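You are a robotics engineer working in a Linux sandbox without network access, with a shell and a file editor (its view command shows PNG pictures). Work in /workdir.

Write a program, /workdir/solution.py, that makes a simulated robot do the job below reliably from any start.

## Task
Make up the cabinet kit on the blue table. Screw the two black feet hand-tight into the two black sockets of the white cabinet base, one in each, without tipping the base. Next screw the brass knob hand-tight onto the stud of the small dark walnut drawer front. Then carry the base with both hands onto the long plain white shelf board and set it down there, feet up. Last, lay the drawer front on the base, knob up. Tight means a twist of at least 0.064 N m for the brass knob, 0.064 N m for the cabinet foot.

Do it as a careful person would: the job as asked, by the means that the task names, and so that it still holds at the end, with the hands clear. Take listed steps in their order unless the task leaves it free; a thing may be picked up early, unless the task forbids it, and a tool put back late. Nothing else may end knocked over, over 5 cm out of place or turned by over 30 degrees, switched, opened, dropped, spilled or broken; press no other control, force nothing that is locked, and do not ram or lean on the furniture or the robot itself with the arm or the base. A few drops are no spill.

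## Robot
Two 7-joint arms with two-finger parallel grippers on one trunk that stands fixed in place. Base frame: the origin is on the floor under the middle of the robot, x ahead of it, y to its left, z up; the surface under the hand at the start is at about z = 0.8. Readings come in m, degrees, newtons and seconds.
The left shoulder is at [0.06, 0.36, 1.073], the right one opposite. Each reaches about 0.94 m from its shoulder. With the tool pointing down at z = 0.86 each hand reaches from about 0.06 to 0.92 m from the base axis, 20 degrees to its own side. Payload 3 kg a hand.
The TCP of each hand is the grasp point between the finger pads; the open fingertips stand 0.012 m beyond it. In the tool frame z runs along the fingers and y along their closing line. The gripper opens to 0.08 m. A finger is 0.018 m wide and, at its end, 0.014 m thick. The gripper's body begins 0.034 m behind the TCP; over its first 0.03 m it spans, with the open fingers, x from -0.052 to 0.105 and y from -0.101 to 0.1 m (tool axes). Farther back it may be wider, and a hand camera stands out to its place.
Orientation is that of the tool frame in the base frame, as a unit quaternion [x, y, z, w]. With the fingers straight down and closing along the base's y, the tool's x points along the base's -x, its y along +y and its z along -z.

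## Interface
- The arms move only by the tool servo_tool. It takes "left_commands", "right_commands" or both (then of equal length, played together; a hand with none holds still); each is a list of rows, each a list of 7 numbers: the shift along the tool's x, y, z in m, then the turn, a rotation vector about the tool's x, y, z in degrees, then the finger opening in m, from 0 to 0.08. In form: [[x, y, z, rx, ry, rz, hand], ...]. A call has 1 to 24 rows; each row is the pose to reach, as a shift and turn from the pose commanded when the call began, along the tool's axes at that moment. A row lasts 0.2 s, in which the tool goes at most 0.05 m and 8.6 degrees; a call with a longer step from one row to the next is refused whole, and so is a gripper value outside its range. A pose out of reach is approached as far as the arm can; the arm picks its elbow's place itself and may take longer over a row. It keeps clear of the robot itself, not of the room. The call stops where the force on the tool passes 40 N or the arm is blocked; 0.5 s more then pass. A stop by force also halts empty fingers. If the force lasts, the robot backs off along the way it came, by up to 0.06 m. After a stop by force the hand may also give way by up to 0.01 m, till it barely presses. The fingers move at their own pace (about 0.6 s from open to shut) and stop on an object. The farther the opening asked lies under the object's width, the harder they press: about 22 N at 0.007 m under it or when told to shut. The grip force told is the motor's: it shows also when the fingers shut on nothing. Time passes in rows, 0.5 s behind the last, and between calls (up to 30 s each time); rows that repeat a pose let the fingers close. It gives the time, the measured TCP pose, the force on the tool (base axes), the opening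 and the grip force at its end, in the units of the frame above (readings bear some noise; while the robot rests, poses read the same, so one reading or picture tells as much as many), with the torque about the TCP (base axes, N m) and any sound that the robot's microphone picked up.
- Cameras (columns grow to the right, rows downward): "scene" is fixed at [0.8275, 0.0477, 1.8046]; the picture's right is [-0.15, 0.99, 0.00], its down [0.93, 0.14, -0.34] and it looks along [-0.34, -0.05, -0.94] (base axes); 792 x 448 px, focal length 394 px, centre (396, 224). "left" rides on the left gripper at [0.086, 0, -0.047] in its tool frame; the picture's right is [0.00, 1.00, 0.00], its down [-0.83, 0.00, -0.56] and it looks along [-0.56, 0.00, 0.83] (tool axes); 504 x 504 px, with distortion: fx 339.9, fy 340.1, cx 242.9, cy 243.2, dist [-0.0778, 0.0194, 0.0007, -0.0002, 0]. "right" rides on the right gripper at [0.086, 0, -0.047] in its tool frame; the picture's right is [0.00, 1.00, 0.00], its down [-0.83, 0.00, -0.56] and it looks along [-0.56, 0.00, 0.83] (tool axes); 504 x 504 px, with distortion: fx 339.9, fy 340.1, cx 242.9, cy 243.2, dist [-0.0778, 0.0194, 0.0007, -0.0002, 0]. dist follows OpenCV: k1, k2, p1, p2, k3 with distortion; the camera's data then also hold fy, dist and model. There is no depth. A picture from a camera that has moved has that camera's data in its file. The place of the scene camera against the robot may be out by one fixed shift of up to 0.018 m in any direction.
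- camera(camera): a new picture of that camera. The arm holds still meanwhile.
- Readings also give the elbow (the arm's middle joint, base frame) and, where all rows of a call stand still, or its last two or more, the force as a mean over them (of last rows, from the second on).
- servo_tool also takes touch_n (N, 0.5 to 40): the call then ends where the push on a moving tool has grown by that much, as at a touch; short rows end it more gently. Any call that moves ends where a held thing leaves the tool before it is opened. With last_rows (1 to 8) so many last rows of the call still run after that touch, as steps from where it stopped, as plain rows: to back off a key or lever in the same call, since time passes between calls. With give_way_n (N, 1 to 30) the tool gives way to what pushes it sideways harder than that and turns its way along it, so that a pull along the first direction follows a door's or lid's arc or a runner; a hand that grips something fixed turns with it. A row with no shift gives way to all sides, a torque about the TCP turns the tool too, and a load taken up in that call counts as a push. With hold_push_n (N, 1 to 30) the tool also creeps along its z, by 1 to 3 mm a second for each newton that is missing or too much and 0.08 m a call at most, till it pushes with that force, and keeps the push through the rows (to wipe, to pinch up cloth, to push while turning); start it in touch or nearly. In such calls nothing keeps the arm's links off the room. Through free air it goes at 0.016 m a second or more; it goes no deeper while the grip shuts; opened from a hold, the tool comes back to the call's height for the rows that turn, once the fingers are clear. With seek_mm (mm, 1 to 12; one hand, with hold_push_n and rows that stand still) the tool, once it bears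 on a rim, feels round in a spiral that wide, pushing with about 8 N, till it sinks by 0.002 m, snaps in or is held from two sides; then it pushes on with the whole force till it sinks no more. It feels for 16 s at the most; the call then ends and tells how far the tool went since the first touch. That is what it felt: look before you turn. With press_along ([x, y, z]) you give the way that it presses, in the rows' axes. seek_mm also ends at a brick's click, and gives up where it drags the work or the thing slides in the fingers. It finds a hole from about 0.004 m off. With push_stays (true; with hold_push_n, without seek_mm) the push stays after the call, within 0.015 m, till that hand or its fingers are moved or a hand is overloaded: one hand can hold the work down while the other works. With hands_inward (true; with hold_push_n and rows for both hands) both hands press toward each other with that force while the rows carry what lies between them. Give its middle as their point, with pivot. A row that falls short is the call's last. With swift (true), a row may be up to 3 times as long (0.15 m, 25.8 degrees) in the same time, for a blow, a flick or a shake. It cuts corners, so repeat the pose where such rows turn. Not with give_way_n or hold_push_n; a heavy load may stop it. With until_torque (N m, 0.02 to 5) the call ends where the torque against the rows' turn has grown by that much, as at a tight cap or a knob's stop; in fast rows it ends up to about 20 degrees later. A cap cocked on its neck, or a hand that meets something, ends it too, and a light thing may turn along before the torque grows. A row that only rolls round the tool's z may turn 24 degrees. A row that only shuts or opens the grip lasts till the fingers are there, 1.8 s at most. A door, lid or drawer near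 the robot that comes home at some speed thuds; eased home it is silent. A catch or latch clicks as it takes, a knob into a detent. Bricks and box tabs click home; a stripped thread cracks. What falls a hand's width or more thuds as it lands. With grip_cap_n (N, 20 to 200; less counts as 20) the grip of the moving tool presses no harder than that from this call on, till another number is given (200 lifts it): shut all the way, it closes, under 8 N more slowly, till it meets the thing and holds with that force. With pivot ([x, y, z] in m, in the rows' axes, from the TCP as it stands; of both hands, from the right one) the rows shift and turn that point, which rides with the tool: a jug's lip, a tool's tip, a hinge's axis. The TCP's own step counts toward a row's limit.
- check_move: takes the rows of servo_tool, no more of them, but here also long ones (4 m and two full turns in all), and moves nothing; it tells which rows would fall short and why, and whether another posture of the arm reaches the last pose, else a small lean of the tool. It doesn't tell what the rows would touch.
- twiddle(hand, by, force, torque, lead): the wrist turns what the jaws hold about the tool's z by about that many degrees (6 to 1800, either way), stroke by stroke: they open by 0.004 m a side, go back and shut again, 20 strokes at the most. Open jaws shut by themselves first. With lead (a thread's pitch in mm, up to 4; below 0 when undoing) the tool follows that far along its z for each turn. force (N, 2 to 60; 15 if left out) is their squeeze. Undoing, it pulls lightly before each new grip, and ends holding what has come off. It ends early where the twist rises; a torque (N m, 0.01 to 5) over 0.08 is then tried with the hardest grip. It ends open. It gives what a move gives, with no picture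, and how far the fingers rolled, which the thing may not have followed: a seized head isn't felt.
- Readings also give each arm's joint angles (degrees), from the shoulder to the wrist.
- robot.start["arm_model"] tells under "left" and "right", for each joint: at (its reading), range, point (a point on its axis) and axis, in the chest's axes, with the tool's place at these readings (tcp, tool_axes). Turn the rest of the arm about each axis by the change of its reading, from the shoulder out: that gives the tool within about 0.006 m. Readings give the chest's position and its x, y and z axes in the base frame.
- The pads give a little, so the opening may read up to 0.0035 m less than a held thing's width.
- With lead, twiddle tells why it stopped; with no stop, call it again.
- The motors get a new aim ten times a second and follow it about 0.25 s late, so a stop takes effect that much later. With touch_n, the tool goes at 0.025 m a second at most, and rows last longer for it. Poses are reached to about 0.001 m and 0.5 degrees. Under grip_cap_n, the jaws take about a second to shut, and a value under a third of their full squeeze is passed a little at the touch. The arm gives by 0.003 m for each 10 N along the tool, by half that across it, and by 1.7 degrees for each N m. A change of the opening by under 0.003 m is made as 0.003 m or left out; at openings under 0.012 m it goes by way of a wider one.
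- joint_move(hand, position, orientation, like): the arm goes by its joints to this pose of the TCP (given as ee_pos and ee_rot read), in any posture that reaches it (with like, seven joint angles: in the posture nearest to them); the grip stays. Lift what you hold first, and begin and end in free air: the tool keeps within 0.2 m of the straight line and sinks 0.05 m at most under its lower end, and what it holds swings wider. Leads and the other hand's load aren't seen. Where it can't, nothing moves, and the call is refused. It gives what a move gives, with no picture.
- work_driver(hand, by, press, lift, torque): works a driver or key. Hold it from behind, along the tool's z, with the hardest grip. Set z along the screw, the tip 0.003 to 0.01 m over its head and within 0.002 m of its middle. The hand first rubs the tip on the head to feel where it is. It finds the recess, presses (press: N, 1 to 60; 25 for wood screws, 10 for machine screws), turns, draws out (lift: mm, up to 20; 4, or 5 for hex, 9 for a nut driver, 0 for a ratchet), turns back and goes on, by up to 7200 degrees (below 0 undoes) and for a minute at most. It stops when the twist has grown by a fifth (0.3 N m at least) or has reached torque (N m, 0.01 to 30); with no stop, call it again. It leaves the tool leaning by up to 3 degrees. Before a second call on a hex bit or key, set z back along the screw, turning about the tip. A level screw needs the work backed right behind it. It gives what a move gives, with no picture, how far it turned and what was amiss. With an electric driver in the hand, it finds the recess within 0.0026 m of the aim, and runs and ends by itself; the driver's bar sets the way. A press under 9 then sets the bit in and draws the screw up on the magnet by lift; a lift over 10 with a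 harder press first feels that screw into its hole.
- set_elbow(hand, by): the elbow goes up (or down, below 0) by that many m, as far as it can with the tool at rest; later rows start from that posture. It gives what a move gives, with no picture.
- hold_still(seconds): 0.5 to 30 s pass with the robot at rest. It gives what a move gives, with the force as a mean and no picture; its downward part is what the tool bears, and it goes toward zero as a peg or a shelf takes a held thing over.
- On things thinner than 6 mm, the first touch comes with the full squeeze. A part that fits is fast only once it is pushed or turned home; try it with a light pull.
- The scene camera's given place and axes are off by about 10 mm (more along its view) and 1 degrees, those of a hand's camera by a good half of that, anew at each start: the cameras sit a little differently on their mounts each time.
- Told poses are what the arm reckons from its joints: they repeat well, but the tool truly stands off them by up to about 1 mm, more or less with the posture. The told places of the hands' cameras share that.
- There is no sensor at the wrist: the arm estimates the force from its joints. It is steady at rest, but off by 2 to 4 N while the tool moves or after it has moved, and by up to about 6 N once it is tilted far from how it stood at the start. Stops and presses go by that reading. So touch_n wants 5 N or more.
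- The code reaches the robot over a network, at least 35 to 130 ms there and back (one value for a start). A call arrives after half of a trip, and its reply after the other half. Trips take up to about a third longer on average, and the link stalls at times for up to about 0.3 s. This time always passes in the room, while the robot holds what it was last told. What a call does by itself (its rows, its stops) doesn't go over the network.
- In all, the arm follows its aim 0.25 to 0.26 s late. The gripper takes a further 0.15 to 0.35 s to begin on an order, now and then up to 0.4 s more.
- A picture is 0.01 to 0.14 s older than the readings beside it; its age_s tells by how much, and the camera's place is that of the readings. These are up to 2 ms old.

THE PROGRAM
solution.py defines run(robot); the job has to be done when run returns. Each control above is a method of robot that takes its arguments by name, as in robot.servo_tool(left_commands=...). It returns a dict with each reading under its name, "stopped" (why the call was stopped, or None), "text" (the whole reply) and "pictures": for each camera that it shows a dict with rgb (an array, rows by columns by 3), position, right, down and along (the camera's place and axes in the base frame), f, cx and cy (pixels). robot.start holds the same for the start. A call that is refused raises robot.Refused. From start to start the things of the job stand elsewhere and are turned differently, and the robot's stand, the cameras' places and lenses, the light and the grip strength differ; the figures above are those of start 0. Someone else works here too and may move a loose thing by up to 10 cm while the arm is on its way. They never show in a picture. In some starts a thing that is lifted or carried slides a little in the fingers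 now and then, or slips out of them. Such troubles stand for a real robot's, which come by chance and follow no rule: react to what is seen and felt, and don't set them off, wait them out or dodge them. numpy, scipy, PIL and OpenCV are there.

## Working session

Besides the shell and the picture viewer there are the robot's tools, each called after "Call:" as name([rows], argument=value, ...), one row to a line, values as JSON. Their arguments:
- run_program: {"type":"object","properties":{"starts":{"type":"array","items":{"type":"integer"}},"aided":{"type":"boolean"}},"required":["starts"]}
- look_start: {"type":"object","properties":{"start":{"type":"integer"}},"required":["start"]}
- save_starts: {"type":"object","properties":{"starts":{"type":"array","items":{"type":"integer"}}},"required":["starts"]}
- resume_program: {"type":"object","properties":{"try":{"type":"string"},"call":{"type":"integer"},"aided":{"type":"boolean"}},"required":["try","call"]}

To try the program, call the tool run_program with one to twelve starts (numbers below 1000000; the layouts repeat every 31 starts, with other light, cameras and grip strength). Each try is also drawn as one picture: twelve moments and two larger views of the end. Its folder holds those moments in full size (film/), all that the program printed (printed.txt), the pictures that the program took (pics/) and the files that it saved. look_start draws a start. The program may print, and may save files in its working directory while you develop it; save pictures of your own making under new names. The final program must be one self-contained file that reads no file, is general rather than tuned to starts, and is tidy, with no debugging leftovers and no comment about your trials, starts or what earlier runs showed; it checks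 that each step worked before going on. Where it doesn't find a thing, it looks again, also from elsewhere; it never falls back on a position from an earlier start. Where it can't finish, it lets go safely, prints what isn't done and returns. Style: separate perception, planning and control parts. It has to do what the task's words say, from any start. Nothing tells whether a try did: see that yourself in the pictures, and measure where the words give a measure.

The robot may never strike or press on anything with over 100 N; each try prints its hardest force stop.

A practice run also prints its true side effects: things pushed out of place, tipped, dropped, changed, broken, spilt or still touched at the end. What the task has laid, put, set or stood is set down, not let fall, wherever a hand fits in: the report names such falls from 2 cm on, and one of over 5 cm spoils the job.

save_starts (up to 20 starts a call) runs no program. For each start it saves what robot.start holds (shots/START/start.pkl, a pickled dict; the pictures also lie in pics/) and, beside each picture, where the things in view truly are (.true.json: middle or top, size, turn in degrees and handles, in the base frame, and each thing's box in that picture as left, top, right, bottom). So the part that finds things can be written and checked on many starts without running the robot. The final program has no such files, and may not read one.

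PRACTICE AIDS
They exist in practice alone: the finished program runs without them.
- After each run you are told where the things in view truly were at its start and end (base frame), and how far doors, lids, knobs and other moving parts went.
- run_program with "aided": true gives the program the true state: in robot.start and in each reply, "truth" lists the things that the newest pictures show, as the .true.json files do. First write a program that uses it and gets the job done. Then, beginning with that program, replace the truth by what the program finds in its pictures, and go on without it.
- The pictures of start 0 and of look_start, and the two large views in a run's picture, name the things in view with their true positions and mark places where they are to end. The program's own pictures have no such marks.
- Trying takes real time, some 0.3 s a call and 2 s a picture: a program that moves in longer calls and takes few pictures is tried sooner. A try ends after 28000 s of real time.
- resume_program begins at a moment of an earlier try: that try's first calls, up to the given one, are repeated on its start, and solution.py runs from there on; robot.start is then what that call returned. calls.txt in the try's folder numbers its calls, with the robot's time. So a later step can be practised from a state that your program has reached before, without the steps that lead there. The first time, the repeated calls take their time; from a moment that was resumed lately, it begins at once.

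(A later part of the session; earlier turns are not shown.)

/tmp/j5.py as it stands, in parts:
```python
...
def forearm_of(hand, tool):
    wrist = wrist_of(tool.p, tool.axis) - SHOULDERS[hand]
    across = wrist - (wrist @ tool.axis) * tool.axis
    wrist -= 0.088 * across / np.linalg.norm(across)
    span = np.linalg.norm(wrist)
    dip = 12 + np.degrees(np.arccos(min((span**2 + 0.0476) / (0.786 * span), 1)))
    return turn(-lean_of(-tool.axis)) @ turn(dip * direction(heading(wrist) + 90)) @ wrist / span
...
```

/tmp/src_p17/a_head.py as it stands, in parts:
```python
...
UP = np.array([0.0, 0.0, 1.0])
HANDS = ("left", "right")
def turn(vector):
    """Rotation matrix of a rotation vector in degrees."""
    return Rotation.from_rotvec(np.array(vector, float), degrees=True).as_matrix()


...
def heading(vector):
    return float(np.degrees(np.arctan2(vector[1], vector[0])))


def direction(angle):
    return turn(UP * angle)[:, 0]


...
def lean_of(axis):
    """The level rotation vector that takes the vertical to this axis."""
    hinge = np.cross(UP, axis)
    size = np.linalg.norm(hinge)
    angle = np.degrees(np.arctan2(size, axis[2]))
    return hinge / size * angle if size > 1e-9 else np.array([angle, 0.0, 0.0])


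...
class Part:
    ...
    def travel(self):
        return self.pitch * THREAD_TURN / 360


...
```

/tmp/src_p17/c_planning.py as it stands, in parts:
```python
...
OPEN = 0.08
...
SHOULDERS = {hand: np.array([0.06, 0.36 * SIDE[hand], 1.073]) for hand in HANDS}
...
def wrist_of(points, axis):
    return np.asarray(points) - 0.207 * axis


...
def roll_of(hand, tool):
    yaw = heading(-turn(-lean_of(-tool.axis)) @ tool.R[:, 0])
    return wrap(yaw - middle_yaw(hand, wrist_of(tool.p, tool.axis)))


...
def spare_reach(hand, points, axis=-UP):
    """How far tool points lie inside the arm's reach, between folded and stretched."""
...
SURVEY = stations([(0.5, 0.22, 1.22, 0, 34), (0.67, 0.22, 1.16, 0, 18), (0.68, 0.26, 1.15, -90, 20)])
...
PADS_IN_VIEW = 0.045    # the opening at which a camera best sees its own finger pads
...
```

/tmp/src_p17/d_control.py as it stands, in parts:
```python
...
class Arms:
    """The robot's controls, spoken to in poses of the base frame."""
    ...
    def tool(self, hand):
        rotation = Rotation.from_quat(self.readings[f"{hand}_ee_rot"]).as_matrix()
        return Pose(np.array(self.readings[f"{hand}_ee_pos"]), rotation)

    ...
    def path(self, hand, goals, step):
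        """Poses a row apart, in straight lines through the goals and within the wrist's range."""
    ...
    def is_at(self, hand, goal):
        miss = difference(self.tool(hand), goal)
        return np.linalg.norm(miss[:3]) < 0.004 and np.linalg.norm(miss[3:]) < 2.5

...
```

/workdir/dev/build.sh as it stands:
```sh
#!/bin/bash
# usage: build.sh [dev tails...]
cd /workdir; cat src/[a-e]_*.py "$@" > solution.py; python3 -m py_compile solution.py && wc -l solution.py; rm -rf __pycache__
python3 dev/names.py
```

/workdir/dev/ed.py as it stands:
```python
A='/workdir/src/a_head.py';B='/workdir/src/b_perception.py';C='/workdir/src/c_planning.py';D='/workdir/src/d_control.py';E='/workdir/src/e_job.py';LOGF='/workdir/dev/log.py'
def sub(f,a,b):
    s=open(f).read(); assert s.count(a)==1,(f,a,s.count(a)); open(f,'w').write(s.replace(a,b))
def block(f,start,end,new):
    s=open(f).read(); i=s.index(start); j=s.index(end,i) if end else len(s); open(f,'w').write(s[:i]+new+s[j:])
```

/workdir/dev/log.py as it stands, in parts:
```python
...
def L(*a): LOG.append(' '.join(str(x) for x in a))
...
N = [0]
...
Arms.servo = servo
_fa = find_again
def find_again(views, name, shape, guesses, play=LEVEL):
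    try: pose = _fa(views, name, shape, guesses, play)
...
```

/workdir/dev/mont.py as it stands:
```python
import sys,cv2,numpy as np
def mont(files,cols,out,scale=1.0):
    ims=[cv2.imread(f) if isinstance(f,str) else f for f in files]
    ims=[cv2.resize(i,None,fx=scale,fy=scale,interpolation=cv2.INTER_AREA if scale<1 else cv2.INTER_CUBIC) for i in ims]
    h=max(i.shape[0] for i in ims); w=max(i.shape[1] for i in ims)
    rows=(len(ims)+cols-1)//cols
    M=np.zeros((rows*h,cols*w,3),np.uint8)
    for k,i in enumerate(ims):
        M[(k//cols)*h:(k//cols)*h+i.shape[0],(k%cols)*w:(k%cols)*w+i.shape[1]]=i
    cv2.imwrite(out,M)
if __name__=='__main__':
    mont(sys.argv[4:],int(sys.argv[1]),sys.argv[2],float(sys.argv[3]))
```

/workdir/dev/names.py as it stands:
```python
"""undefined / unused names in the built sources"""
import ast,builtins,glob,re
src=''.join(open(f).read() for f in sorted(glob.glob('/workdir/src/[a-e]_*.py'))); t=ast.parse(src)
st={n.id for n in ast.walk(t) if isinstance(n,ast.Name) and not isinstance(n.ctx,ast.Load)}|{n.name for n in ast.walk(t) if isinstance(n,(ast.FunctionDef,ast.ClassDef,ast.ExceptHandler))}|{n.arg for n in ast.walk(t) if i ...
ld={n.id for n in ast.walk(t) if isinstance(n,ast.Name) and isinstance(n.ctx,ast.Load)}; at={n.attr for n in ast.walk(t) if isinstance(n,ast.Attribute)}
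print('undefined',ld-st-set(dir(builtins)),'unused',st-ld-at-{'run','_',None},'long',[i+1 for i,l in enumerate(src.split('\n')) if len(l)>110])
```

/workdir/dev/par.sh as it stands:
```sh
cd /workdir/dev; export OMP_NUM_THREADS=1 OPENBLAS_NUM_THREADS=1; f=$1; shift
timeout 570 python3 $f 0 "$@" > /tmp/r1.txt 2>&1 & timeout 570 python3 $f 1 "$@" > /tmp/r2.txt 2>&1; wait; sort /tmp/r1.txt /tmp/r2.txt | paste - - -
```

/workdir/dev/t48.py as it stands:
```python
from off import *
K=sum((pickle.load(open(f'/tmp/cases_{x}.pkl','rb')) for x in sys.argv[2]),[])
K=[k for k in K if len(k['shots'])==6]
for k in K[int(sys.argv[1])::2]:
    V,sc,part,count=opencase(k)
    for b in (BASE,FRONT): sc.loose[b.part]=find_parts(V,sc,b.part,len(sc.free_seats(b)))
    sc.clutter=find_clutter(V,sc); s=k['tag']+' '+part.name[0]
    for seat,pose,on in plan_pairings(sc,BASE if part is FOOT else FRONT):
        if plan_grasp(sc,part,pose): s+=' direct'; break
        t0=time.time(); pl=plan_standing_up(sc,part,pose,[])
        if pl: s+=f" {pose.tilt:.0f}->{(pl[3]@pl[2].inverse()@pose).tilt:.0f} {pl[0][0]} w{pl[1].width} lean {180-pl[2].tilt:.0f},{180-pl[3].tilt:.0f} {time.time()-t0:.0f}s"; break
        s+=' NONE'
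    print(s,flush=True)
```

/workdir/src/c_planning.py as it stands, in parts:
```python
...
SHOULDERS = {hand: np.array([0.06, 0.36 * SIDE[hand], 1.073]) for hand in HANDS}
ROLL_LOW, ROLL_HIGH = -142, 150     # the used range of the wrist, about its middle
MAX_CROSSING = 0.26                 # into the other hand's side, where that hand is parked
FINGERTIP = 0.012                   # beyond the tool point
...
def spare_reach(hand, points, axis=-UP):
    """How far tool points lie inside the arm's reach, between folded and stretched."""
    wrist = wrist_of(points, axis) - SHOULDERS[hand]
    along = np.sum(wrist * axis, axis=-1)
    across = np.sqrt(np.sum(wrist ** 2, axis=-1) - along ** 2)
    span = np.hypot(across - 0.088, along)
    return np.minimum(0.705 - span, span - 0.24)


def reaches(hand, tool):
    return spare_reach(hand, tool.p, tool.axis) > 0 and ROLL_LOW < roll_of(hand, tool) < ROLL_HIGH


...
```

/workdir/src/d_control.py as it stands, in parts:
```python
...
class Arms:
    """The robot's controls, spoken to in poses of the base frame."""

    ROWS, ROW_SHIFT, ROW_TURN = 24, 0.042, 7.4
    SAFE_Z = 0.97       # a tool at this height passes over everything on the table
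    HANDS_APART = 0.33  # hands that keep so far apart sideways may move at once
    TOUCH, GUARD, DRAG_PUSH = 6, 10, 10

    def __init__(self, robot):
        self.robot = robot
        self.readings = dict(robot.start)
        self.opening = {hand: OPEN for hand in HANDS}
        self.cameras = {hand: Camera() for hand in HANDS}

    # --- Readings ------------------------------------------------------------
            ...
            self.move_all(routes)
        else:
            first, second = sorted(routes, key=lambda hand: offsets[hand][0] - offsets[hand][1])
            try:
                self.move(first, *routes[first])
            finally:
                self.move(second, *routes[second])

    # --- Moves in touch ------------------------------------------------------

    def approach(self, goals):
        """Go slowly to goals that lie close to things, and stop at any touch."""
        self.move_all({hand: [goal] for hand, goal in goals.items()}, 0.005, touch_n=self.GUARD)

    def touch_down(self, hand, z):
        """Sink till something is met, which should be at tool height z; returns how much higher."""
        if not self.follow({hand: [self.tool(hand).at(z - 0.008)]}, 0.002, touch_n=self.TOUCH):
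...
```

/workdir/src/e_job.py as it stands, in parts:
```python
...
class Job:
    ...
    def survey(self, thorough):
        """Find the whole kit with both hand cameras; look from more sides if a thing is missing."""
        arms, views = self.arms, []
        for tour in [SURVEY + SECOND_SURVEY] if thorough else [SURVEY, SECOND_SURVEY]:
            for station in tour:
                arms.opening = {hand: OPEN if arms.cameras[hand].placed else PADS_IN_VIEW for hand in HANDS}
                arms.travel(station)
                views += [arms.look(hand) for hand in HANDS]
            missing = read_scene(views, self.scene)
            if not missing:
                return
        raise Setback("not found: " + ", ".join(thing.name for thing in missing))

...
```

```bash
cd /workdir && bash dev/par.sh t48.py ab > /tmp/before48.txt; cat > /tmp/e.py <<'E'
import sys; sys.path.insert(0,'/workdir/dev')
from ed import *
sub(C,'''def reaches(hand, tool):
    return spare_reach(hand, tool.p, tool.axis) > 0 and ROLL_LOW < roll_of(hand, tool) < ROLL_HIGH
''','''def forearm_of(hand, tool):
    """Where the forearm points with the elbow up, as (outward, leftward, up) of axes that lean with the tool."""
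    wrist = wrist_of(tool.p, tool.axis) - SHOULDERS[hand]
    axes = turn(lean_of(-tool.axis)) @ turn(UP * heading(wrist))
    across = wrist - wrist @ tool.axis * tool.axis
    joint = wrist - WRIST_OFFSET * across / np.linalg.norm(across)
    span = np.linalg.norm(joint)
    cosine = (span ** 2 + FOREARM ** 2 - UPPER_ARM ** 2) / (2 * span * FOREARM)
    dip = np.degrees(np.arccos(min(cosine, 1))) + ELBOW_CRANK
    return turn(dip * direction(heading(joint) + 90)) @ joint / span @ axes


def reaches(hand, tool):
    """Whether the arm gets there with its wrist bent and within the range of its last joint."""
    if spare_reach(hand, tool.p, tool.axis) < 0 or not ROLL_LOW < (roll := roll_of(hand, tool)) < ROLL_HIGH:
        return False
    forearm = forearm_of(hand, tool)
    return forearm[0] > MIN_WRIST_BEND and ROLL_LOW < roll - heading(forearm) < ROLL_HIGH
''')
sub(C,"span = np.hypot(across - 0.088, along)","span = np.hypot(across - WRIST_OFFSET, along)")
sub(C,'''ROLL_LOW, ROLL_HIGH = -142, 150     # the used range of the wrist, about its middle
''','''UPPER_ARM, FOREARM, WRIST_OFFSET, ELBOW_CRANK = 0.327, 0.393, 0.088, 12
ROLL_LOW, ROLL_HIGH = -142, 150     # the used range of the wrist, about its middle
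MIN_WRIST_BEND = 0.22               # its sine; a straighter wrist flips over
''')
sub(D,'''    # --- Moves in touch ---''','''    def unwind(self, goals):
        """Travel to goals high over the table, and give arms that are twisted their first posture back."""
        with suppress(Setback):
            self.travel(goals)
        for hand, goal in goals.items():
            angles = f"{hand}_joint angles"
            twisted = abs(self.readings[angles][2]) > self.MAX_ARM_TWIST or not self.is_at(hand, goal)
            if twisted and self.tool(hand).p[2] > self.SAFE_Z - 0.02:
                with suppress(self.robot.Refused):
                    self.readings.update(self.robot.joint_move(
                        hand=hand, position=goal.p.tolist(), like=self.robot.start[angles],
                        orientation=Rotation.from_matrix(goal.R).as_quat().tolist()))

    # --- Moves in touch ---''')
sub(D,'''    TOUCH, GUARD, DRAG_PUSH''','''    MAX_ARM_TWIST = 40  # of the upper arm, which winds up bit by bit as the tool moves about
    TOUCH, GUARD, DRAG_PUSH''')
sub(E,'''        arms, views = self.arms, []
''','''        arms, views = self.arms, []
        arms.opening = {hand: OPEN if arms.cameras[hand].placed else PADS_IN_VIEW for hand in HANDS}
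        arms.unwind(SURVEY[0])
''')
sub(E,'''                arms.opening = {hand: OPEN if arms.cameras[hand].placed else PADS_IN_VIEW for hand in HANDS}
                arms.travel(station)''','''                arms.travel(station)''')
E
python3 /tmp/e.py; dev/build.sh; grep -n "placed" src/b_perception.py;  bash dev/par.sh t48.py ab > /tmp/after48.txt; diff <(tr '\t' '\n' </tmp/before48.txt | sed 's/ [0-9]*s$//') <(tr '\t' '\n' < /tmp/after48.txt| sed 's/ [0-9]*s$//') | grep '^[<>]' | sort -k2,2 -s
```

```text
1995 solution.py
undefined set() unused {'__post_init__', '__init__', '__matmul__'} long [948]
63:        self.placed = self.aimed = False    # whether the mount's shift and its turn are known
95:        if not camera.placed:
119:        margin = 0.001 if self.camera.placed else 0.01
268:    camera.placed = score > 0.55
269:    if not camera.placed:
275:    for camera in {view.camera for view in views if view.camera.placed and not view.camera.aimed}:
< 028_52s8+6 k 75->15 l w0.032 lean 25,35
> 028_52s8+6 k 75->15 r w0.032 lean 35,25
< 028_53s65+6 k 75->15 l w0.032 lean 25,35
> 028_53s65+6 k 75->15 l w0.032 lean 15,45
< 028_53s8+6 k 75->15 l w0.032 lean 25,35
> 028_53s8+6 k 75->15 l w0.032 lean 15,45
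< 028_55s8+6 f 78->0 r w0.056 lean 40,43
> 028_55s8+6 f 78->0 r w0.056 lean 36,48
< 030_10s8+6 k 180->105 l w0.032 lean 30,45
> 030_10s8+6 k 180->105 l w0.032 lean 50,25
< 030_4s22+6 k 75->15 l w0.032 lean 35,25
> 030_4s22+6 k 75->15 l w0.032 lean 25,35
< 032_17s8+6 k 75->15 r w0.032 lean 30,30
> 032_17s8+6 k 75->15 r w0.032 lean 35,25
< 053_133s35+6 f 79->0 r w0.056 lean 40,39
> 053_133s35+6 f 79->0 r w0.056 lean 30,49
< 055_14s281+6 f 90->0 r w0.056 lean 45,45
> 055_14s281+6 f 90->90 r w0.056 lean 5,5
< 055_14s365+6 f 79->0 r w0.056 lean 40,39
> 055_14s365+6 f 79->0 r w0.056 lean 30,49
< 055_2s142+6 f 79->0 r w0.056 lean 40,39
> 055_2s142+6 f 79->0 r w0.056 lean 30,49
< 055_2s149+6 f 79->0 r w0.056 lean 40,39
> 055_2s149+6 f 79->0 r w0.056 lean 32,49
< 055_2s98+6 f 90->0 r w0.056 lean 40,50
> 055_2s98+6 f 90->0 l w0.056 lean 49,45
< 055_5s104+6 f 93->0 r w0.056 lean 45,48
> 055_5s104+6 f 93->93 r w0.056 lean 0,0
```

```bash
cd /workdir && cat > /tmp/e.py <<'E'
import sys; sys.path.insert(0,'/workdir/dev')
from ed import *
sub(E,'''        arms.opening = {hand: OPEN if arms.cameras[hand].placed else PADS_IN_VIEW for hand in HANDS}
        arms.unwind(SURVEY[0])
''','')
sub(E,'''            for station in tour:
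''','''            arms.opening = {hand: OPEN if arms.cameras[hand].placed else PADS_IN_VIEW for hand in HANDS}
            arms.unwind(tour[0])
            for station in tour:
''')
sub(C,'''"""Where the forearm points with the elbow up, as (outward, leftward, up) of axes that lean with the tool."""''','''"""The forearm's way with the elbow up, as (outward, leftward, up) in axes that lean with the tool."""''')
sub(LOGF,'''_fa = find_again
''','''_init = Arms.__init__
class _Proxy:
    def __init__(self, robot): self._r = robot
    def __getattr__(self, n): return getattr(self._r, n)
    def joint_move(self, **k):
        N[0] += 1; h = k['hand']; L('JOINT from', self.arms.readings[h + '_joint angles'], self.arms.readings[h + '_ee_pos'], 't', self.arms.readings['time'])
        try: r = self._r.joint_move(**k)
        except Exception as e: L('JOINT refused', e); raise
        L('JOINT to', r[h + '_joint angles'], r[h + '_ee_pos'], 't', r['time'], r['stopped']); return r
def _init2(self, robot): p = _Proxy(robot); p.arms = self; _init(self, p)
Arms.__init__ = _init2
_fa = find_again
''')
E
python3 /tmp/e.py; dev/build.sh;  dev/build.sh dev/log.py dev/footdrop.py
```

```text
1995 solution.py
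undefined set() unused {'__init__', '__matmul__', '__post_init__'} long []
2132 solution.py
undefined set() unused {'__matmul__', '__post_init__', '__init__'} long []
```

Call:
run_program(starts=[25,3,8,17], aided=true)

```text
start 25: the program ran to its end; ended at 1055 s after 490 calls; force stops 0; side effects: none; picture: runs/057_start25/film.png
truly, at the start (base frame, m): upturned cabinet base middle [0.75, -0.05, 0.815], turned -180.0 degrees; walnut drawer front middle [0.789, 0.259, 0.809], turned 101.0 degrees; white cabinet shelf middle [0.387, -0.068, 0.808], turned 99.0 degrees; brass knob middle [0.7, 0.15, 0.814], turned 90.0 degrees; meter power button middle [0.67, 0.365, 0.836], slid to -0.0 (shut 0.0, open 0.003); cabinet foot middle [0.68, -0.25, 0.839], turned 90.0 degrees; moisture meter middle [0.641, 0.365, 0.814], turned 90.0 degrees; nail batten middle [0.39, 0.37, 0.819], turned 92.0 degrees; driver direction slider middle [0.561, 0.516, 0.853], slid to 0.01 (shut 0.0, open 0.02); cabinet foot middle [0.83, -0.25, 0.839], turned 90.0 degrees; cordless driver battery middle [0.688, 0.52, 0.83], turned 90.0 degrees; cordless driver middle [0.58, 0.537, 0.83], turned 90.0 degrees; driver trigger middle [0.57, 0.555, 0.83], slid to -0.0 (shut 0.0, open 0.008)
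truly, at the end (base frame, m): upturned cabinet base middle [0.704, -0.062, 0.815], turned 94.0 degrees; walnut drawer front middle [0.789, 0.259, 0.809], turned 101.0 degrees; white cabinet shelf middle [0.387, -0.068, 0.808], turned 99.0 degrees; driver direction slider middle [0.561, 0.516, 0.853], slid to 0.01 (shut 0.0, open 0.02); first nail middle [0.392, 0.31, 0.854], slid to 0.0 (shut 0.0, open 0.02); nail batten middle [0.39, 0.37, 0.819], turned 92.0 degrees; cordless driver middle [0.58, 0.537, 0.83], turned 90.0 degrees; meter power button middle [0.67, 0.365, 0.836], slid to -0.0 (shut 0.0, open 0.003); driver trigger middle [0.57, 0.555, 0.83], slid to -0.0 (shut 0.0, open 0.008); moisture meter middle [0.641, 0.365, 0.814], turned 90.0 degrees; rubber mallet middle [0.305, 0.56, 0.829], turned -90.0 degrees; cordless driver battery middle [0.688, 0.52, 0.83], turned 90.0 degrees; driver chuck middle [0.525, 0.628, 0.83], turned to -0.0 degrees (shut 0.0, open 360.0); fence lock lever middle [0.563, -0.765, 0.852], turned to -0.0 degrees (shut 0.0, open 70.0); cabinet foot middle [0.71, -0.151, 0.869], turned 140.0 degrees; brass knob middle [0.7, 0.15, 0.814], turned 90.0 degrees
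truly, parts that move: meter power button slides from 0 (shut) to 3 (open) mm: -0 at the start, -0 to -0 on the way, -0 at the end; driver direction slider slides from 0 (shut) to 20 (open) mm: 10 at the start, 10 to 10 on the way, 10 at the end; driver trigger slides from 0 (shut) to 8 (open) mm: -0 at the start, -0 to -0 on the way, -0 at the end; first nail slides from 0 (shut) to 20 (open) mm: 0 at the start, 0 to 0 on the way, 0 at the end; second nail slides from 0 (shut) to 20 (open) mm: 0 at the start, 0 to 0 on the way, 0 at the end; driver chuck turns from 0 (shut) to 360 (open) degrees: -0 at the start, -0 to -0 on the way, -0 at the end; third castor fork turns from 0 (shut) to 360 (open) degrees: 0 at the start, 0 to 0 on the way, 0 at the end; fence lock lever turns from 0 (shut) to 70 (open) degrees: -0 at the start, -0 to -0 on the way, -0 at the end
The job is done.

start 3: the program ran to its end; ended at 637 s after 278 calls; force stops 0; side effects: cabinet foot tipped; picture: runs/057_start3/film.png
truly, at the start (base frame, m): upturned cabinet base middle [0.687, -0.13, 0.815], turned -177.0 degrees; walnut drawer front middle [0.791, 0.175, 0.809], turned 32.0 degrees; white cabinet shelf middle [0.35, -0.1, 0.808], turned 90.0 degrees; cabinet foot middle [0.63, -0.3, 0.839], turned 90.0 degrees; brass knob middle [0.65, 0.1, 0.814], turned 90.0 degrees; cabinet foot middle [0.78, -0.3, 0.839], turned 90.0 degrees; meter power button middle [0.62, 0.315, 0.836], slid to -0.0 (shut 0.0, open 0.003); moisture meter middle [0.591, 0.315, 0.814], turned 90.0 degrees; nail batten middle [0.34, 0.32, 0.819], turned 92.0 degrees; driver direction slider middle [0.511, 0.466, 0.853], slid to 0.01 (shut 0.0, open 0.02); cordless driver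 middle [0.53, 0.487, 0.83], turned 90.0 degrees; rubber mallet middle [0.255, 0.51, 0.829], turned -90.0 degrees
truly, at the end (base frame, m): upturned cabinet base middle [0.701, -0.095, 0.815], turned 98.0 degrees; walnut drawer front middle [0.791, 0.175, 0.809], turned 32.0 degrees; white cabinet shelf middle [0.35, -0.1, 0.808], turned 90.0 degrees; driver direction slider middle [0.511, 0.466, 0.853], slid to 0.01 (shut 0.0, open 0.02); cordless driver middle [0.53, 0.487, 0.83], turned 90.0 degrees; driver trigger middle [0.52, 0.505, 0.83], slid to -0.0 (shut 0.0, open 0.008); second nail middle [0.338, 0.38, 0.854], slid to 0.0 (shut 0.0, open 0.02); meter power button middle [0.62, 0.315, 0.836], slid to -0.0 (shut 0.0, open 0.003); cordless driver battery middle [0.638, 0.47, 0.83], turned 90.0 degrees; moisture meter middle [0.591, 0.315, 0.814], turned 90.0 degrees; driver chuck middle [0.475, 0.578, 0.83], turned to -0.0 degrees (shut 0.0, open 360.0); first nail middle [0.342, 0.26, 0.854], slid to 0.0 (shut 0.0, open 0.02); nail batten middle [0.34, 0.32, 0.819], turned 92.0 degrees; rubber mallet middle [0.255, 0.51, 0.829], turned -90.0 degrees; cabinet foot middle [0.689, -0.199, 0.846], turned 96.0 degrees; printer power button middle [0.62, 0.712, 0.848], slid to -0.0 (shut 0.0, open 0.003)
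truly, parts that move: meter power button slides from 0 (shut) to 3 (open) mm: -0 at the start, -0 to -0 on the way, -0 at the end; driver direction slider slides from 0 (shut) to 20 (open) mm: 10 at the start, 10 to 10 on the way, 10 at the end; first nail slides from 0 (shut) to 20 (open) mm: 0 at the start, 0 to 0 on the way, 0 at the end; second nail slides from 0 (shut) to 20 (open) mm: 0 at the start, 0 to 0 on the way, 0 at the end; driver trigger slides from 0 (shut) to 8 (open) mm: -0 at the start, -0 to -0 on the way, -0 at the end; driver chuck turns from 0 (shut) to 360 (open) degrees: -0 at the start, -0 to -0 on the way, -0 at the end; printer power button slides from 0 (shut) to 3 (open) mm: -0 at the start, -0 to -0 on the way, -0 at the end; tape cover turns from 0 (shut) to 100 (open) degrees: -0 at the start, -0 to -0 on the way, -0 at the end
Setback: not found: foot
Setback: not found: foot
Setback: not found: foot
Setback: not found: foot
Not done: screw in a foot of the base.

start 8: the program ran to its end; ended at 957 s after 454 calls; force stops 0; side effects: none; picture: runs/057_start8/film.png
truly, at the start (base frame, m): upturned cabinet base middle [0.7, -0.1, 0.815], turned -180.0 degrees; walnut drawer front middle [0.772, 0.14, 0.809], turned -173.0 degrees; white cabinet shelf middle [0.35, -0.1, 0.808], turned 90.0 degrees; cabinet foot middle [0.63, -0.3, 0.839], turned 90.0 degrees; brass knob middle [0.65, 0.1, 0.814], turned 90.0 degrees; cabinet foot middle [0.78, -0.3, 0.839], turned 90.0 degrees; meter power button middle [0.62, 0.315, 0.836], slid to -0.0 (shut 0.0, open 0.003); moisture meter middle [0.591, 0.315, 0.814], turned 90.0 degrees; nail batten middle [0.34, 0.32, 0.819], turned 92.0 degrees; driver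 direction slider middle [0.511, 0.466, 0.853], slid to 0.01 (shut 0.0, open 0.02)
truly, at the end (base frame, m): upturned cabinet base middle [0.658, -0.11, 0.815], turned 85.0 degrees; walnut drawer front middle [0.772, 0.14, 0.809], turned -173.0 degrees; white cabinet shelf middle [0.35, -0.1, 0.808], turned 90.0 degrees; driver direction slider middle [0.511, 0.466, 0.853], slid to 0.01 (shut 0.0, open 0.02); cordless driver middle [0.53, 0.487, 0.83], turned 90.0 degrees; driver trigger middle [0.52, 0.505, 0.83], slid to -0.0 (shut 0.0, open 0.008); meter power button middle [0.62, 0.315, 0.836], slid to -0.0 (shut 0.0, open 0.003); cordless driver battery middle [0.638, 0.47, 0.83], turned 90.0 degrees; moisture meter middle [0.591, 0.315, 0.814], turned 90.0 degrees; driver chuck middle [0.475, 0.578, 0.83], turned to -0.0 degrees (shut 0.0, open 360.0); nail batten middle [0.34, 0.32, 0.819], turned 92.0 degrees; cabinet foot middle [0.65, -0.2, 0.869], turned -22.0 degrees; rubber mallet middle [0.255, 0.51, 0.829], turned -90.0 degrees; tape cover middle [0.545, 0.74, 0.857], turned to -0.0 degrees (shut 0.0, open 100.0); brass knob middle [0.65, 0.1, 0.814], turned 90.0 degrees; hammer middle [0.38, 0.62, 0.816], turned 90.0 degrees
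truly, parts that move: meter power button slides from 0 (shut) to 3 (open) mm: -0 at the start, -0 to -0 on the way, -0 at the end; driver direction slider slides from 0 (shut) to 20 (open) mm: 10 at the start, 10 to 10 on the way, 10 at the end; first nail slides from 0 (shut) to 20 (open) mm: 0 at the start, 0 to 0 on the way, 0 at the end; second nail slides from 0 (shut) to 20 (open) mm: 0 at the start, 0 to 0 on the way, 0 at the end; driver trigger slides from 0 (shut) to 8 (open) mm: -0 at the start, -0 to -0 on the way, -0 at the end; driver chuck turns from 0 (shut) to 360 (open) degrees: -0 at the start, -0 to -0 on the way, -0 at the end; tape cover turns from 0 (shut) to 100 (open) degrees: -0 at the start, -0 to -0 on the way, -0 at the end; third castor fork turns from 0 (shut) to 360 (open) degrees: 0 at the start, 0 to 0 on the way, 0 at the end
The job is done.

start 17: the program ran to its end; ended at 916 s after 436 calls; force stops 0; side effects: none; picture: runs/057_start17/film.png
truly, at the start (base frame, m): upturned cabinet base middle [0.7, -0.1, 0.815], turned 180.0 degrees; walnut drawer front middle [0.731, 0.182, 0.809], turned 87.0 degrees; white cabinet shelf middle [0.35, -0.1, 0.808], turned 90.0 degrees; cabinet foot middle [0.63, -0.3, 0.839], turned 90.0 degrees; brass knob middle [0.65, 0.1, 0.814], turned 90.0 degrees; meter power button middle [0.62, 0.315, 0.836], slid to -0.0 (shut 0.0, open 0.003); moisture meter middle [0.591, 0.315, 0.814], turned 90.0 degrees; cabinet foot middle [0.78, -0.3, 0.839], turned 90.0 degrees; cordless driver battery middle [0.638, 0.47, 0.83], turned 90.0 degrees; cordless driver middle [0.53, 0.487, 0.83], turned 90.0 degrees; driver trigger middle [0.52, 0.505, 0.83], slid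 to -0.0 (shut 0.0, open 0.008)
truly, at the end (base frame, m): upturned cabinet base middle [0.71, -0.112, 0.815], turned 84.0 degrees; walnut drawer front middle [0.731, 0.182, 0.809], turned 87.0 degrees; white cabinet shelf middle [0.35, -0.1, 0.808], turned 90.0 degrees; driver direction slider middle [0.511, 0.466, 0.853], slid to 0.01 (shut 0.0, open 0.02); cordless driver middle [0.53, 0.487, 0.83], turned 90.0 degrees; driver trigger middle [0.52, 0.505, 0.83], slid to -0.0 (shut 0.0, open 0.008); meter power button middle [0.62, 0.315, 0.836], slid to -0.0 (shut 0.0, open 0.003); cordless driver battery middle [0.638, 0.47, 0.83], turned 90.0 degrees; moisture meter middle [0.591, 0.315, 0.814], turned 90.0 degrees; nail batten middle [0.34, 0.32, 0.819], turned 92.0 degrees; rubber mallet middle [0.255, 0.51, 0.829], turned -90.0 degrees; cabinet foot middle [0.701, -0.202, 0.869], turned 110.0 degrees; printer power button middle [0.62, 0.712, 0.848], slid to -0.0 (shut 0.0, open 0.003); tape cover middle [0.545, 0.74, 0.857], turned to -0.0 degrees (shut 0.0, open 100.0); brass knob middle [0.65, 0.1, 0.814], turned 90.0 degrees; hammer middle [0.38, 0.62, 0.816], turned 90.0 degrees
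truly, parts that move: meter power button slides from 0 (shut) to 3 (open) mm: -0 at the start, -0 to -0 on the way, -0 at the end; driver trigger slides from 0 (shut) to 8 (open) mm: -0 at the start, -0 to -0 on the way, -0 at the end; first nail slides from 0 (shut) to 20 (open) mm: 0 at the start, 0 to 0 on the way, 0 at the end; second nail slides from 0 (shut) to 20 (open) mm: 0 at the start, 0 to 0 on the way, 0 at the end; driver direction slider slides from 0 (shut) to 20 (open) mm: 10 at the start, 10 to 10 on the way, 10 at the end; driver chuck turns from 0 (shut) to 360 (open) degrees: -0 at the start, -0 to -0 on the way, -0 at the end; printer power button slides from 0 (shut) to 3 (open) mm: -0 at the start, -0 to -0 on the way, -0 at the end; tape cover turns from 0 (shut) to 100 (open) degrees: -0 at the start, -0 to -0 on the way, -0 at the end
The job is done.
```

```bash
cd /workdir && dev/build.sh; grep -h JOINT runs/057_start{25,8}/log.txt | cut -c1-150 | head -24; grep -c 'JOINT from' runs/057*/log.txt; grep -h 'JOINT ref' runs/057*/log.txt; grep -v -e '\] t ' runs/057_start3/log.txt | grep -B28 -A3 -m1 'not found' | cut -c1-300; cat dev/off.py
```

```text
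1995 solution.py
undefined set() unused {'__init__', '__post_init__', '__matmul__'} long []
JOINT from [-37.4, 7.4, 52.9, 89.1, 4.2, 119.3, 18.2] [0.5005, -0.239, 1.2199] t 103.7
JOINT to [1.8, 4.3, 10.3, 89.5, 7.1, 119.3, 14.1] [0.5001, -0.2399, 1.2202] t 105.8 None
JOINT from [-27.2, 5.7, 41.5, 89.4, 5.0, 119.2, 16.6] [0.4998, -0.2391, 1.2196] t 201.9
JOINT to [-0.1, 4.4, 12.4, 89.3, 6.7, 119.4, 14.3] [0.4999, -0.2399, 1.2199] t 203.7 None
JOINT from [-23.3, 8.0, 42.1, 87.4, 6.5, 118.7, 21.5] [0.5002, 0.2005, 1.2195] t 247.7
JOINT to [-0.9, 6.5, 17.5, 87.1, 8.7, 119.2, 19.1] [0.4999, 0.1998, 1.2203] t 249.4 None
JOINT from [-27.7, 9.0, 47.3, 87.0, 5.8, 119.0, 22.5] [0.5003, 0.2004, 1.22] t 597.3
JOINT to [-1.6, 6.4, 18.3, 87.3, 8.5, 119.0, 19.2] [0.4996, 0.1993, 1.22] t 599.1 None
JOINT from [-29.0, 6.2, 43.4, 89.1, 4.8, 119.4, 16.5] [0.5004, -0.24, 1.2201] t 599.1
JOINT to [2.5, 4.6, 9.7, 89.1, 6.9, 119.7, 13.9] [0.5003, -0.2397, 1.2201] t 601.0 None
JOINT from [-22.4, 7.8, 41.0, 87.5, 6.8, 118.6, 21.5] [0.4995, 0.2, 1.22] t 720.3
JOINT to [-3.0, 6.5, 19.8, 87.2, 8.6, 119.0, 19.4] [0.5002, 0.1994, 1.2204] t 721.8 None
JOINT from [-24.3, 7.9, 43.0, 87.6, 6.6, 118.5, 21.7] [0.4996, 0.2004, 1.2196] t 848.8
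JOINT to [-0.8, 6.7, 17.5, 86.9, 8.5, 119.4, 19.0] [0.5003, 0.1999, 1.2199] t 850.5 None
JOINT from [-54.3, 12.5, 73.7, 89.4, 0.1, 119.0, 22.0] [0.5003, -0.241, 1.2206] t 850.5
JOINT to [-1.9, 4.7, 14.4, 89.1, 6.7, 119.6, 14.3] [0.5002, -0.2395, 1.22] t 853.1 None
JOINT from [-22.9, 7.9, 41.6, 87.5, 6.6, 118.7, 21.1] [0.4995, 0.201, 1.2197] t 974.1
JOINT to [-7.0, 6.7, 24.2, 87.2, 8.1, 119.0, 19.4] [0.5002, 0.2, 1.2198] t 975.7 None
JOINT from [-38.9, 6.9, 54.0, 89.6, 4.2, 119.0, 17.3] [0.4995, -0.2408, 1.2202] t 975.7
JOINT to [0.9, 4.3, 11.2, 89.5, 7.0, 119.3, 13.8] [0.4998, -0.2408, 1.2201] t 977.7 None
JOINT from [-29.9, 9.0, 49.6, 87.4, 5.6, 118.6, 22.5] [0.4998, 0.2003, 1.2199] t 272.3
JOINT to [-0.3, 6.4, 16.7, 87.2, 8.7, 119.1, 18.8] [0.5, 0.2005, 1.22] t 274.1 None
JOINT from [-55.8, 13.3, 75.7, 89.7, -0.3, 118.7, 23.3] [0.5, -0.2398, 1.2196] t 274.1
JOINT to [0.9, 4.6, 11.4, 89.1, 6.7, 119.7, 14.0] [0.5, -0.2397, 1.2202] t 276.7 None
runs/057_start17/log.txt:8
runs/057_start25/log.txt:10
runs/057_start3/log.txt:3
runs/057_start8/log.txt:7
mate base 0
      truth foot [0.78, -0.301, 0.851] 90.0 1
      truth foot [0.78, -0.301, 0.85] 90.0 1
  [196] shot 75 right
    again foot 0.78 dz -0.2
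    held [ 1.  1. -0.] tilt 0.5 err [ 0.9 -0.5  0.3] 1
route_to
      truth foot [0.659, -0.2, 0.902] 100.0 27
      truth foot [0.689, -0.199, 0.846] 96.0 69
SETBACK in mate TEST DROP
SETBACK in fit_part TEST DROP
PRINT Setback: TEST DROP
let_go
survey
  [203] shot 76 left
  [204] shot 77 right
  [206] shot 78 left
  [207] shot 79 right
  [209] shot 80 left
  [210] shot 81 right
  scene ['foot'] 10.2 s | shelf [ 0.3512 -0.1007  0.8   ] 89.8 tilt 0.0 | base [ 0.7014 -0.0969  0.8   ] -82.9 tilt 0.0 | drawer front [0.7911 0.1772 0.8   ] 32.4 tilt 0.0 | knob [0.6523 0.1009 0.8   ] tilt 0 like 0.86
  [213] shot 82 left
  [214] shot 83 right
  [216] shot 84 left
  [217] shot 85 right
  [219] shot 86 left
  [220] shot 87 right
  scene ['foot'] 26.0 s | shelf [ 0.3511 -0.1006  0.8   ] 89.9 tilt 0.0 | base [ 0.7015 -0.0964  0.8   ] -82.9 tilt 0.0 | drawer front [0.791  0.1769 0.8   ] 32.5 tilt 0.0 | knob [0.6519 0.1002 0.8   ] tilt 0 like 0.89
SETBACK in survey not found: foot
PRINT Setback: not found: foot
let_go
survey
import sys,pickle,time,glob; sys.path.insert(0,'/workdir/dev')
import numpy as np
np.set_printoptions(precision=4,suppress=True,linewidth=170)
for f in sorted(glob.glob('/workdir/src/[a-e]_*.py')): exec(compile(open(f).read(),f,'exec'))
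from mont import mont
CAMT=Pose(np.array([0.0858,0,-0.0478]),np.array([[0,1,0],[-0.8268,0,-0.5625],[-0.5625,0,0.8268]]).T)
def mkview(s,cams,opening=0.08):
    h=list(s['pictures'])[0]; p=s['pictures'][h]
    told=Pose(np.array(p['position']),Rotation.from_matrix(np.array([p['right'],p['down'],p['along']]).T).as_matrix())
    return View(p,cams[h],told@CAMT.inverse(),s.get(h+'_gripper_width',opening))
def tp(s,name):
    return [level_pose(t['centre'],t['foot_top_z'][0],t['yaw']) for t in s['truth'] if name in t['name']]
def draw(v,items=(),sc=1):
    im=np.clip(v.rgb[...,::-1]*(0.6+0.4*v.clear[...,None]),0,255).astype(np.uint8); im=cv2.resize(im,None,fx=sc,fy=sc,interpolation=cv2.INTER_CUBIC)
    for shape,pose in items:
        for c,P,N in outline(v,shape,pose):
            for u in v.project(P): cv2.circle(im,tuple(np.rint((u+.5)*sc-.5).astype(int).tolist()),1,(0,0,255),-1)
    return im
def classes(v):
    im=np.full(v.rgb.shape,(200,0,200),np.uint8)
    for n,c in dict(table=(200,120,60),white=(255,255,255),black=(0,0,0),walnut=(30,60,140),brass=(0,220,255)).items(): im[v.masks[n]>0]=c
    im[(v.masks['white']*v.masks['black'])>0]=128
    return im
def load(run):
    S=pickle.load(open(glob.glob(f'/workdir/runs/{run}/shots.pkl')[0],'rb'))
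    for s in S:
        for h,p in s['pictures'].items():
            s['hand']=h
            if p['rgb'].ndim<3: p['rgb']=cv2.imdecode(p['rgb'],1)
    return S
def view(s,cams):
    h=s['hand']
    if h+'_ee_pos' not in s: return mkview(s,cams)
    return View(s['pictures'][h],cams[h],Pose(np.array(s[h+'_ee_pos']),Rotation.from_quat(s[h+'_ee_rot']).as_matrix()),s[h+'_gripper_width'])
def relief_im(sc,extra=()):
    r=sc.relief(); im=cv2.applyColorMap(((r-0.8)/0.125*255).clip(0,255).astype(np.uint8),cv2.COLORMAP_VIRIDIS); im=cv2.resize(im,None,fx=2,fy=2,interpolation=cv2.INTER_NEAREST)
    for pts,col in extra:
        for p in np.reshape(pts,(-1,3)): cv2.circle(im,(int((p[1]-MAP_Y[0])/CELL*2+1),int((p[0]-MAP_X[0])/CELL*2+1)),1,col,-1)
    return im
def report(sc,S):
    T={}
    for s in S:
        for t in s['truth']: T[(t['name'],tuple(t['centre']))]=t
    out=[]
    for b,p in sc.poses.items():
        t=[t for t in T.values() if b.name in t['name']]
        out.append(f"{b.name} {((p.p[:2]-t[-1]['centre'][:2])*1000).round(1)} {wrap(p.yaw-t[-1]['yaw'],180):.1f} z{p.p[2]:.3f}" if t else f"{b.name} {p.p} {p.yaw:.1f} tilt {p.tilt:.1f}")
    for part,ps in sc.loose.items():
        for p in ps:
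            c=p.apply(UP*part.profile[-1][1]/2); ts=[t for t in T.values() if part.name in t['name']]
            out.append(f"{part.name} {((c-min(ts,key=lambda t:apart(t['centre'],c))['centre'])*1000).round(1) if ts else c} tilt {p.tilt:.0f}")
    print(' | '.join(out))
def replay(run,upto=6):
    S=load(run); c={h:Camera() for h in HANDS}; V=[view(s,c) for s in S[:upto]]; sc=Scene(); read_scene(V,sc); return S,c,sc
def truths(s,*names):
    return [(t['name'].split()[-1],t['centre'],t['yaw'],t.get('tilt'),t.get('foot_top_z')) for t in s['truth'] if any(n in t['name'] for n in names) and 'yaw' in t]
def drawfit(v,shape,pose,span=2.5,sc=1):
    im=draw(v,sc=sc)
    for c,P,N in outline(v,shape,pose):
        o=edge_offsets(v,c,P,N,span)
        for u,e in zip(v.project(P),o): cv2.circle(im,tuple(np.rint((u+.5)*sc-.5).astype(int).tolist()),2,(0,255,0) if abs(e)<.7*span else (0,0,255),-1)
    return im
import json,os
def loadpics(run):
    S=[]
    for f in sorted(glob.glob(f'/workdir/runs/{run}/pics/*.json'),key=lambda f:int(os.path.basename(f).split('_')[0])):
        n,h=os.path.basename(f)[:-5].split('_')
        if n=='000' or h=='scene': continue
        p=json.load(open(f)); p['rgb']=cv2.imread(f[:-4]+'png')[...,::-1].copy()
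        S.append(dict(n=int(n),hand=h,pictures={h:p},truth=[]))
    return S
def picviews(run):
    S=loadpics(run); c={h:Camera() for h in HANDS}
    V=[mkview(s,c,0.045 if k<2 else 0.08) for k,s in enumerate(S[:6])]
    sc=Scene(); read_scene(V,sc); return {s['n']:s for s in S},c,sc
def opencase(k):
    c={h:Camera() for h in HANDS}
    for h,(g,p,R) in k['cams'].items(): c[h].gains=g; c[h].mount=Pose(p,R); c[h].placed=c[h].aimed=True
    V=[view({**s,'pictures':{h:{**p,'rgb':cv2.imdecode(p['rgb'],1)} for h,p in s['pictures'].items()}},c) for s in k['shots']]
    sc=Scene(); sc.clutter=k['clutter']; sc.past_clutter=[sc.clutter]
    for b in BOARDS: sc.poses[b]=Pose(*k['poses'][b.name]); sc.fitted[b]=list(k['fitted'][b.name])
    part=FOOT if k['part']=='foot' else KNOB
    return V,sc,part,len(sc.free_seats(BASE if part is FOOT else FRONT))
def centre(part,p): return p.apply(UP*part.profile[-1][1]/2)
def fallscene(k):
    sc=Scene(); sc.clutter=k['clutter']
    for b in BOARDS: sc.poses[b]=Pose(*k['poses'][b.name]); sc.fitted[b]=list(k['fitted'][b.name])
    for q in (FOOT,KNOB): sc.loose[q]=[Pose(*x) for x in k['loose'][q.name]]
    return sc
```

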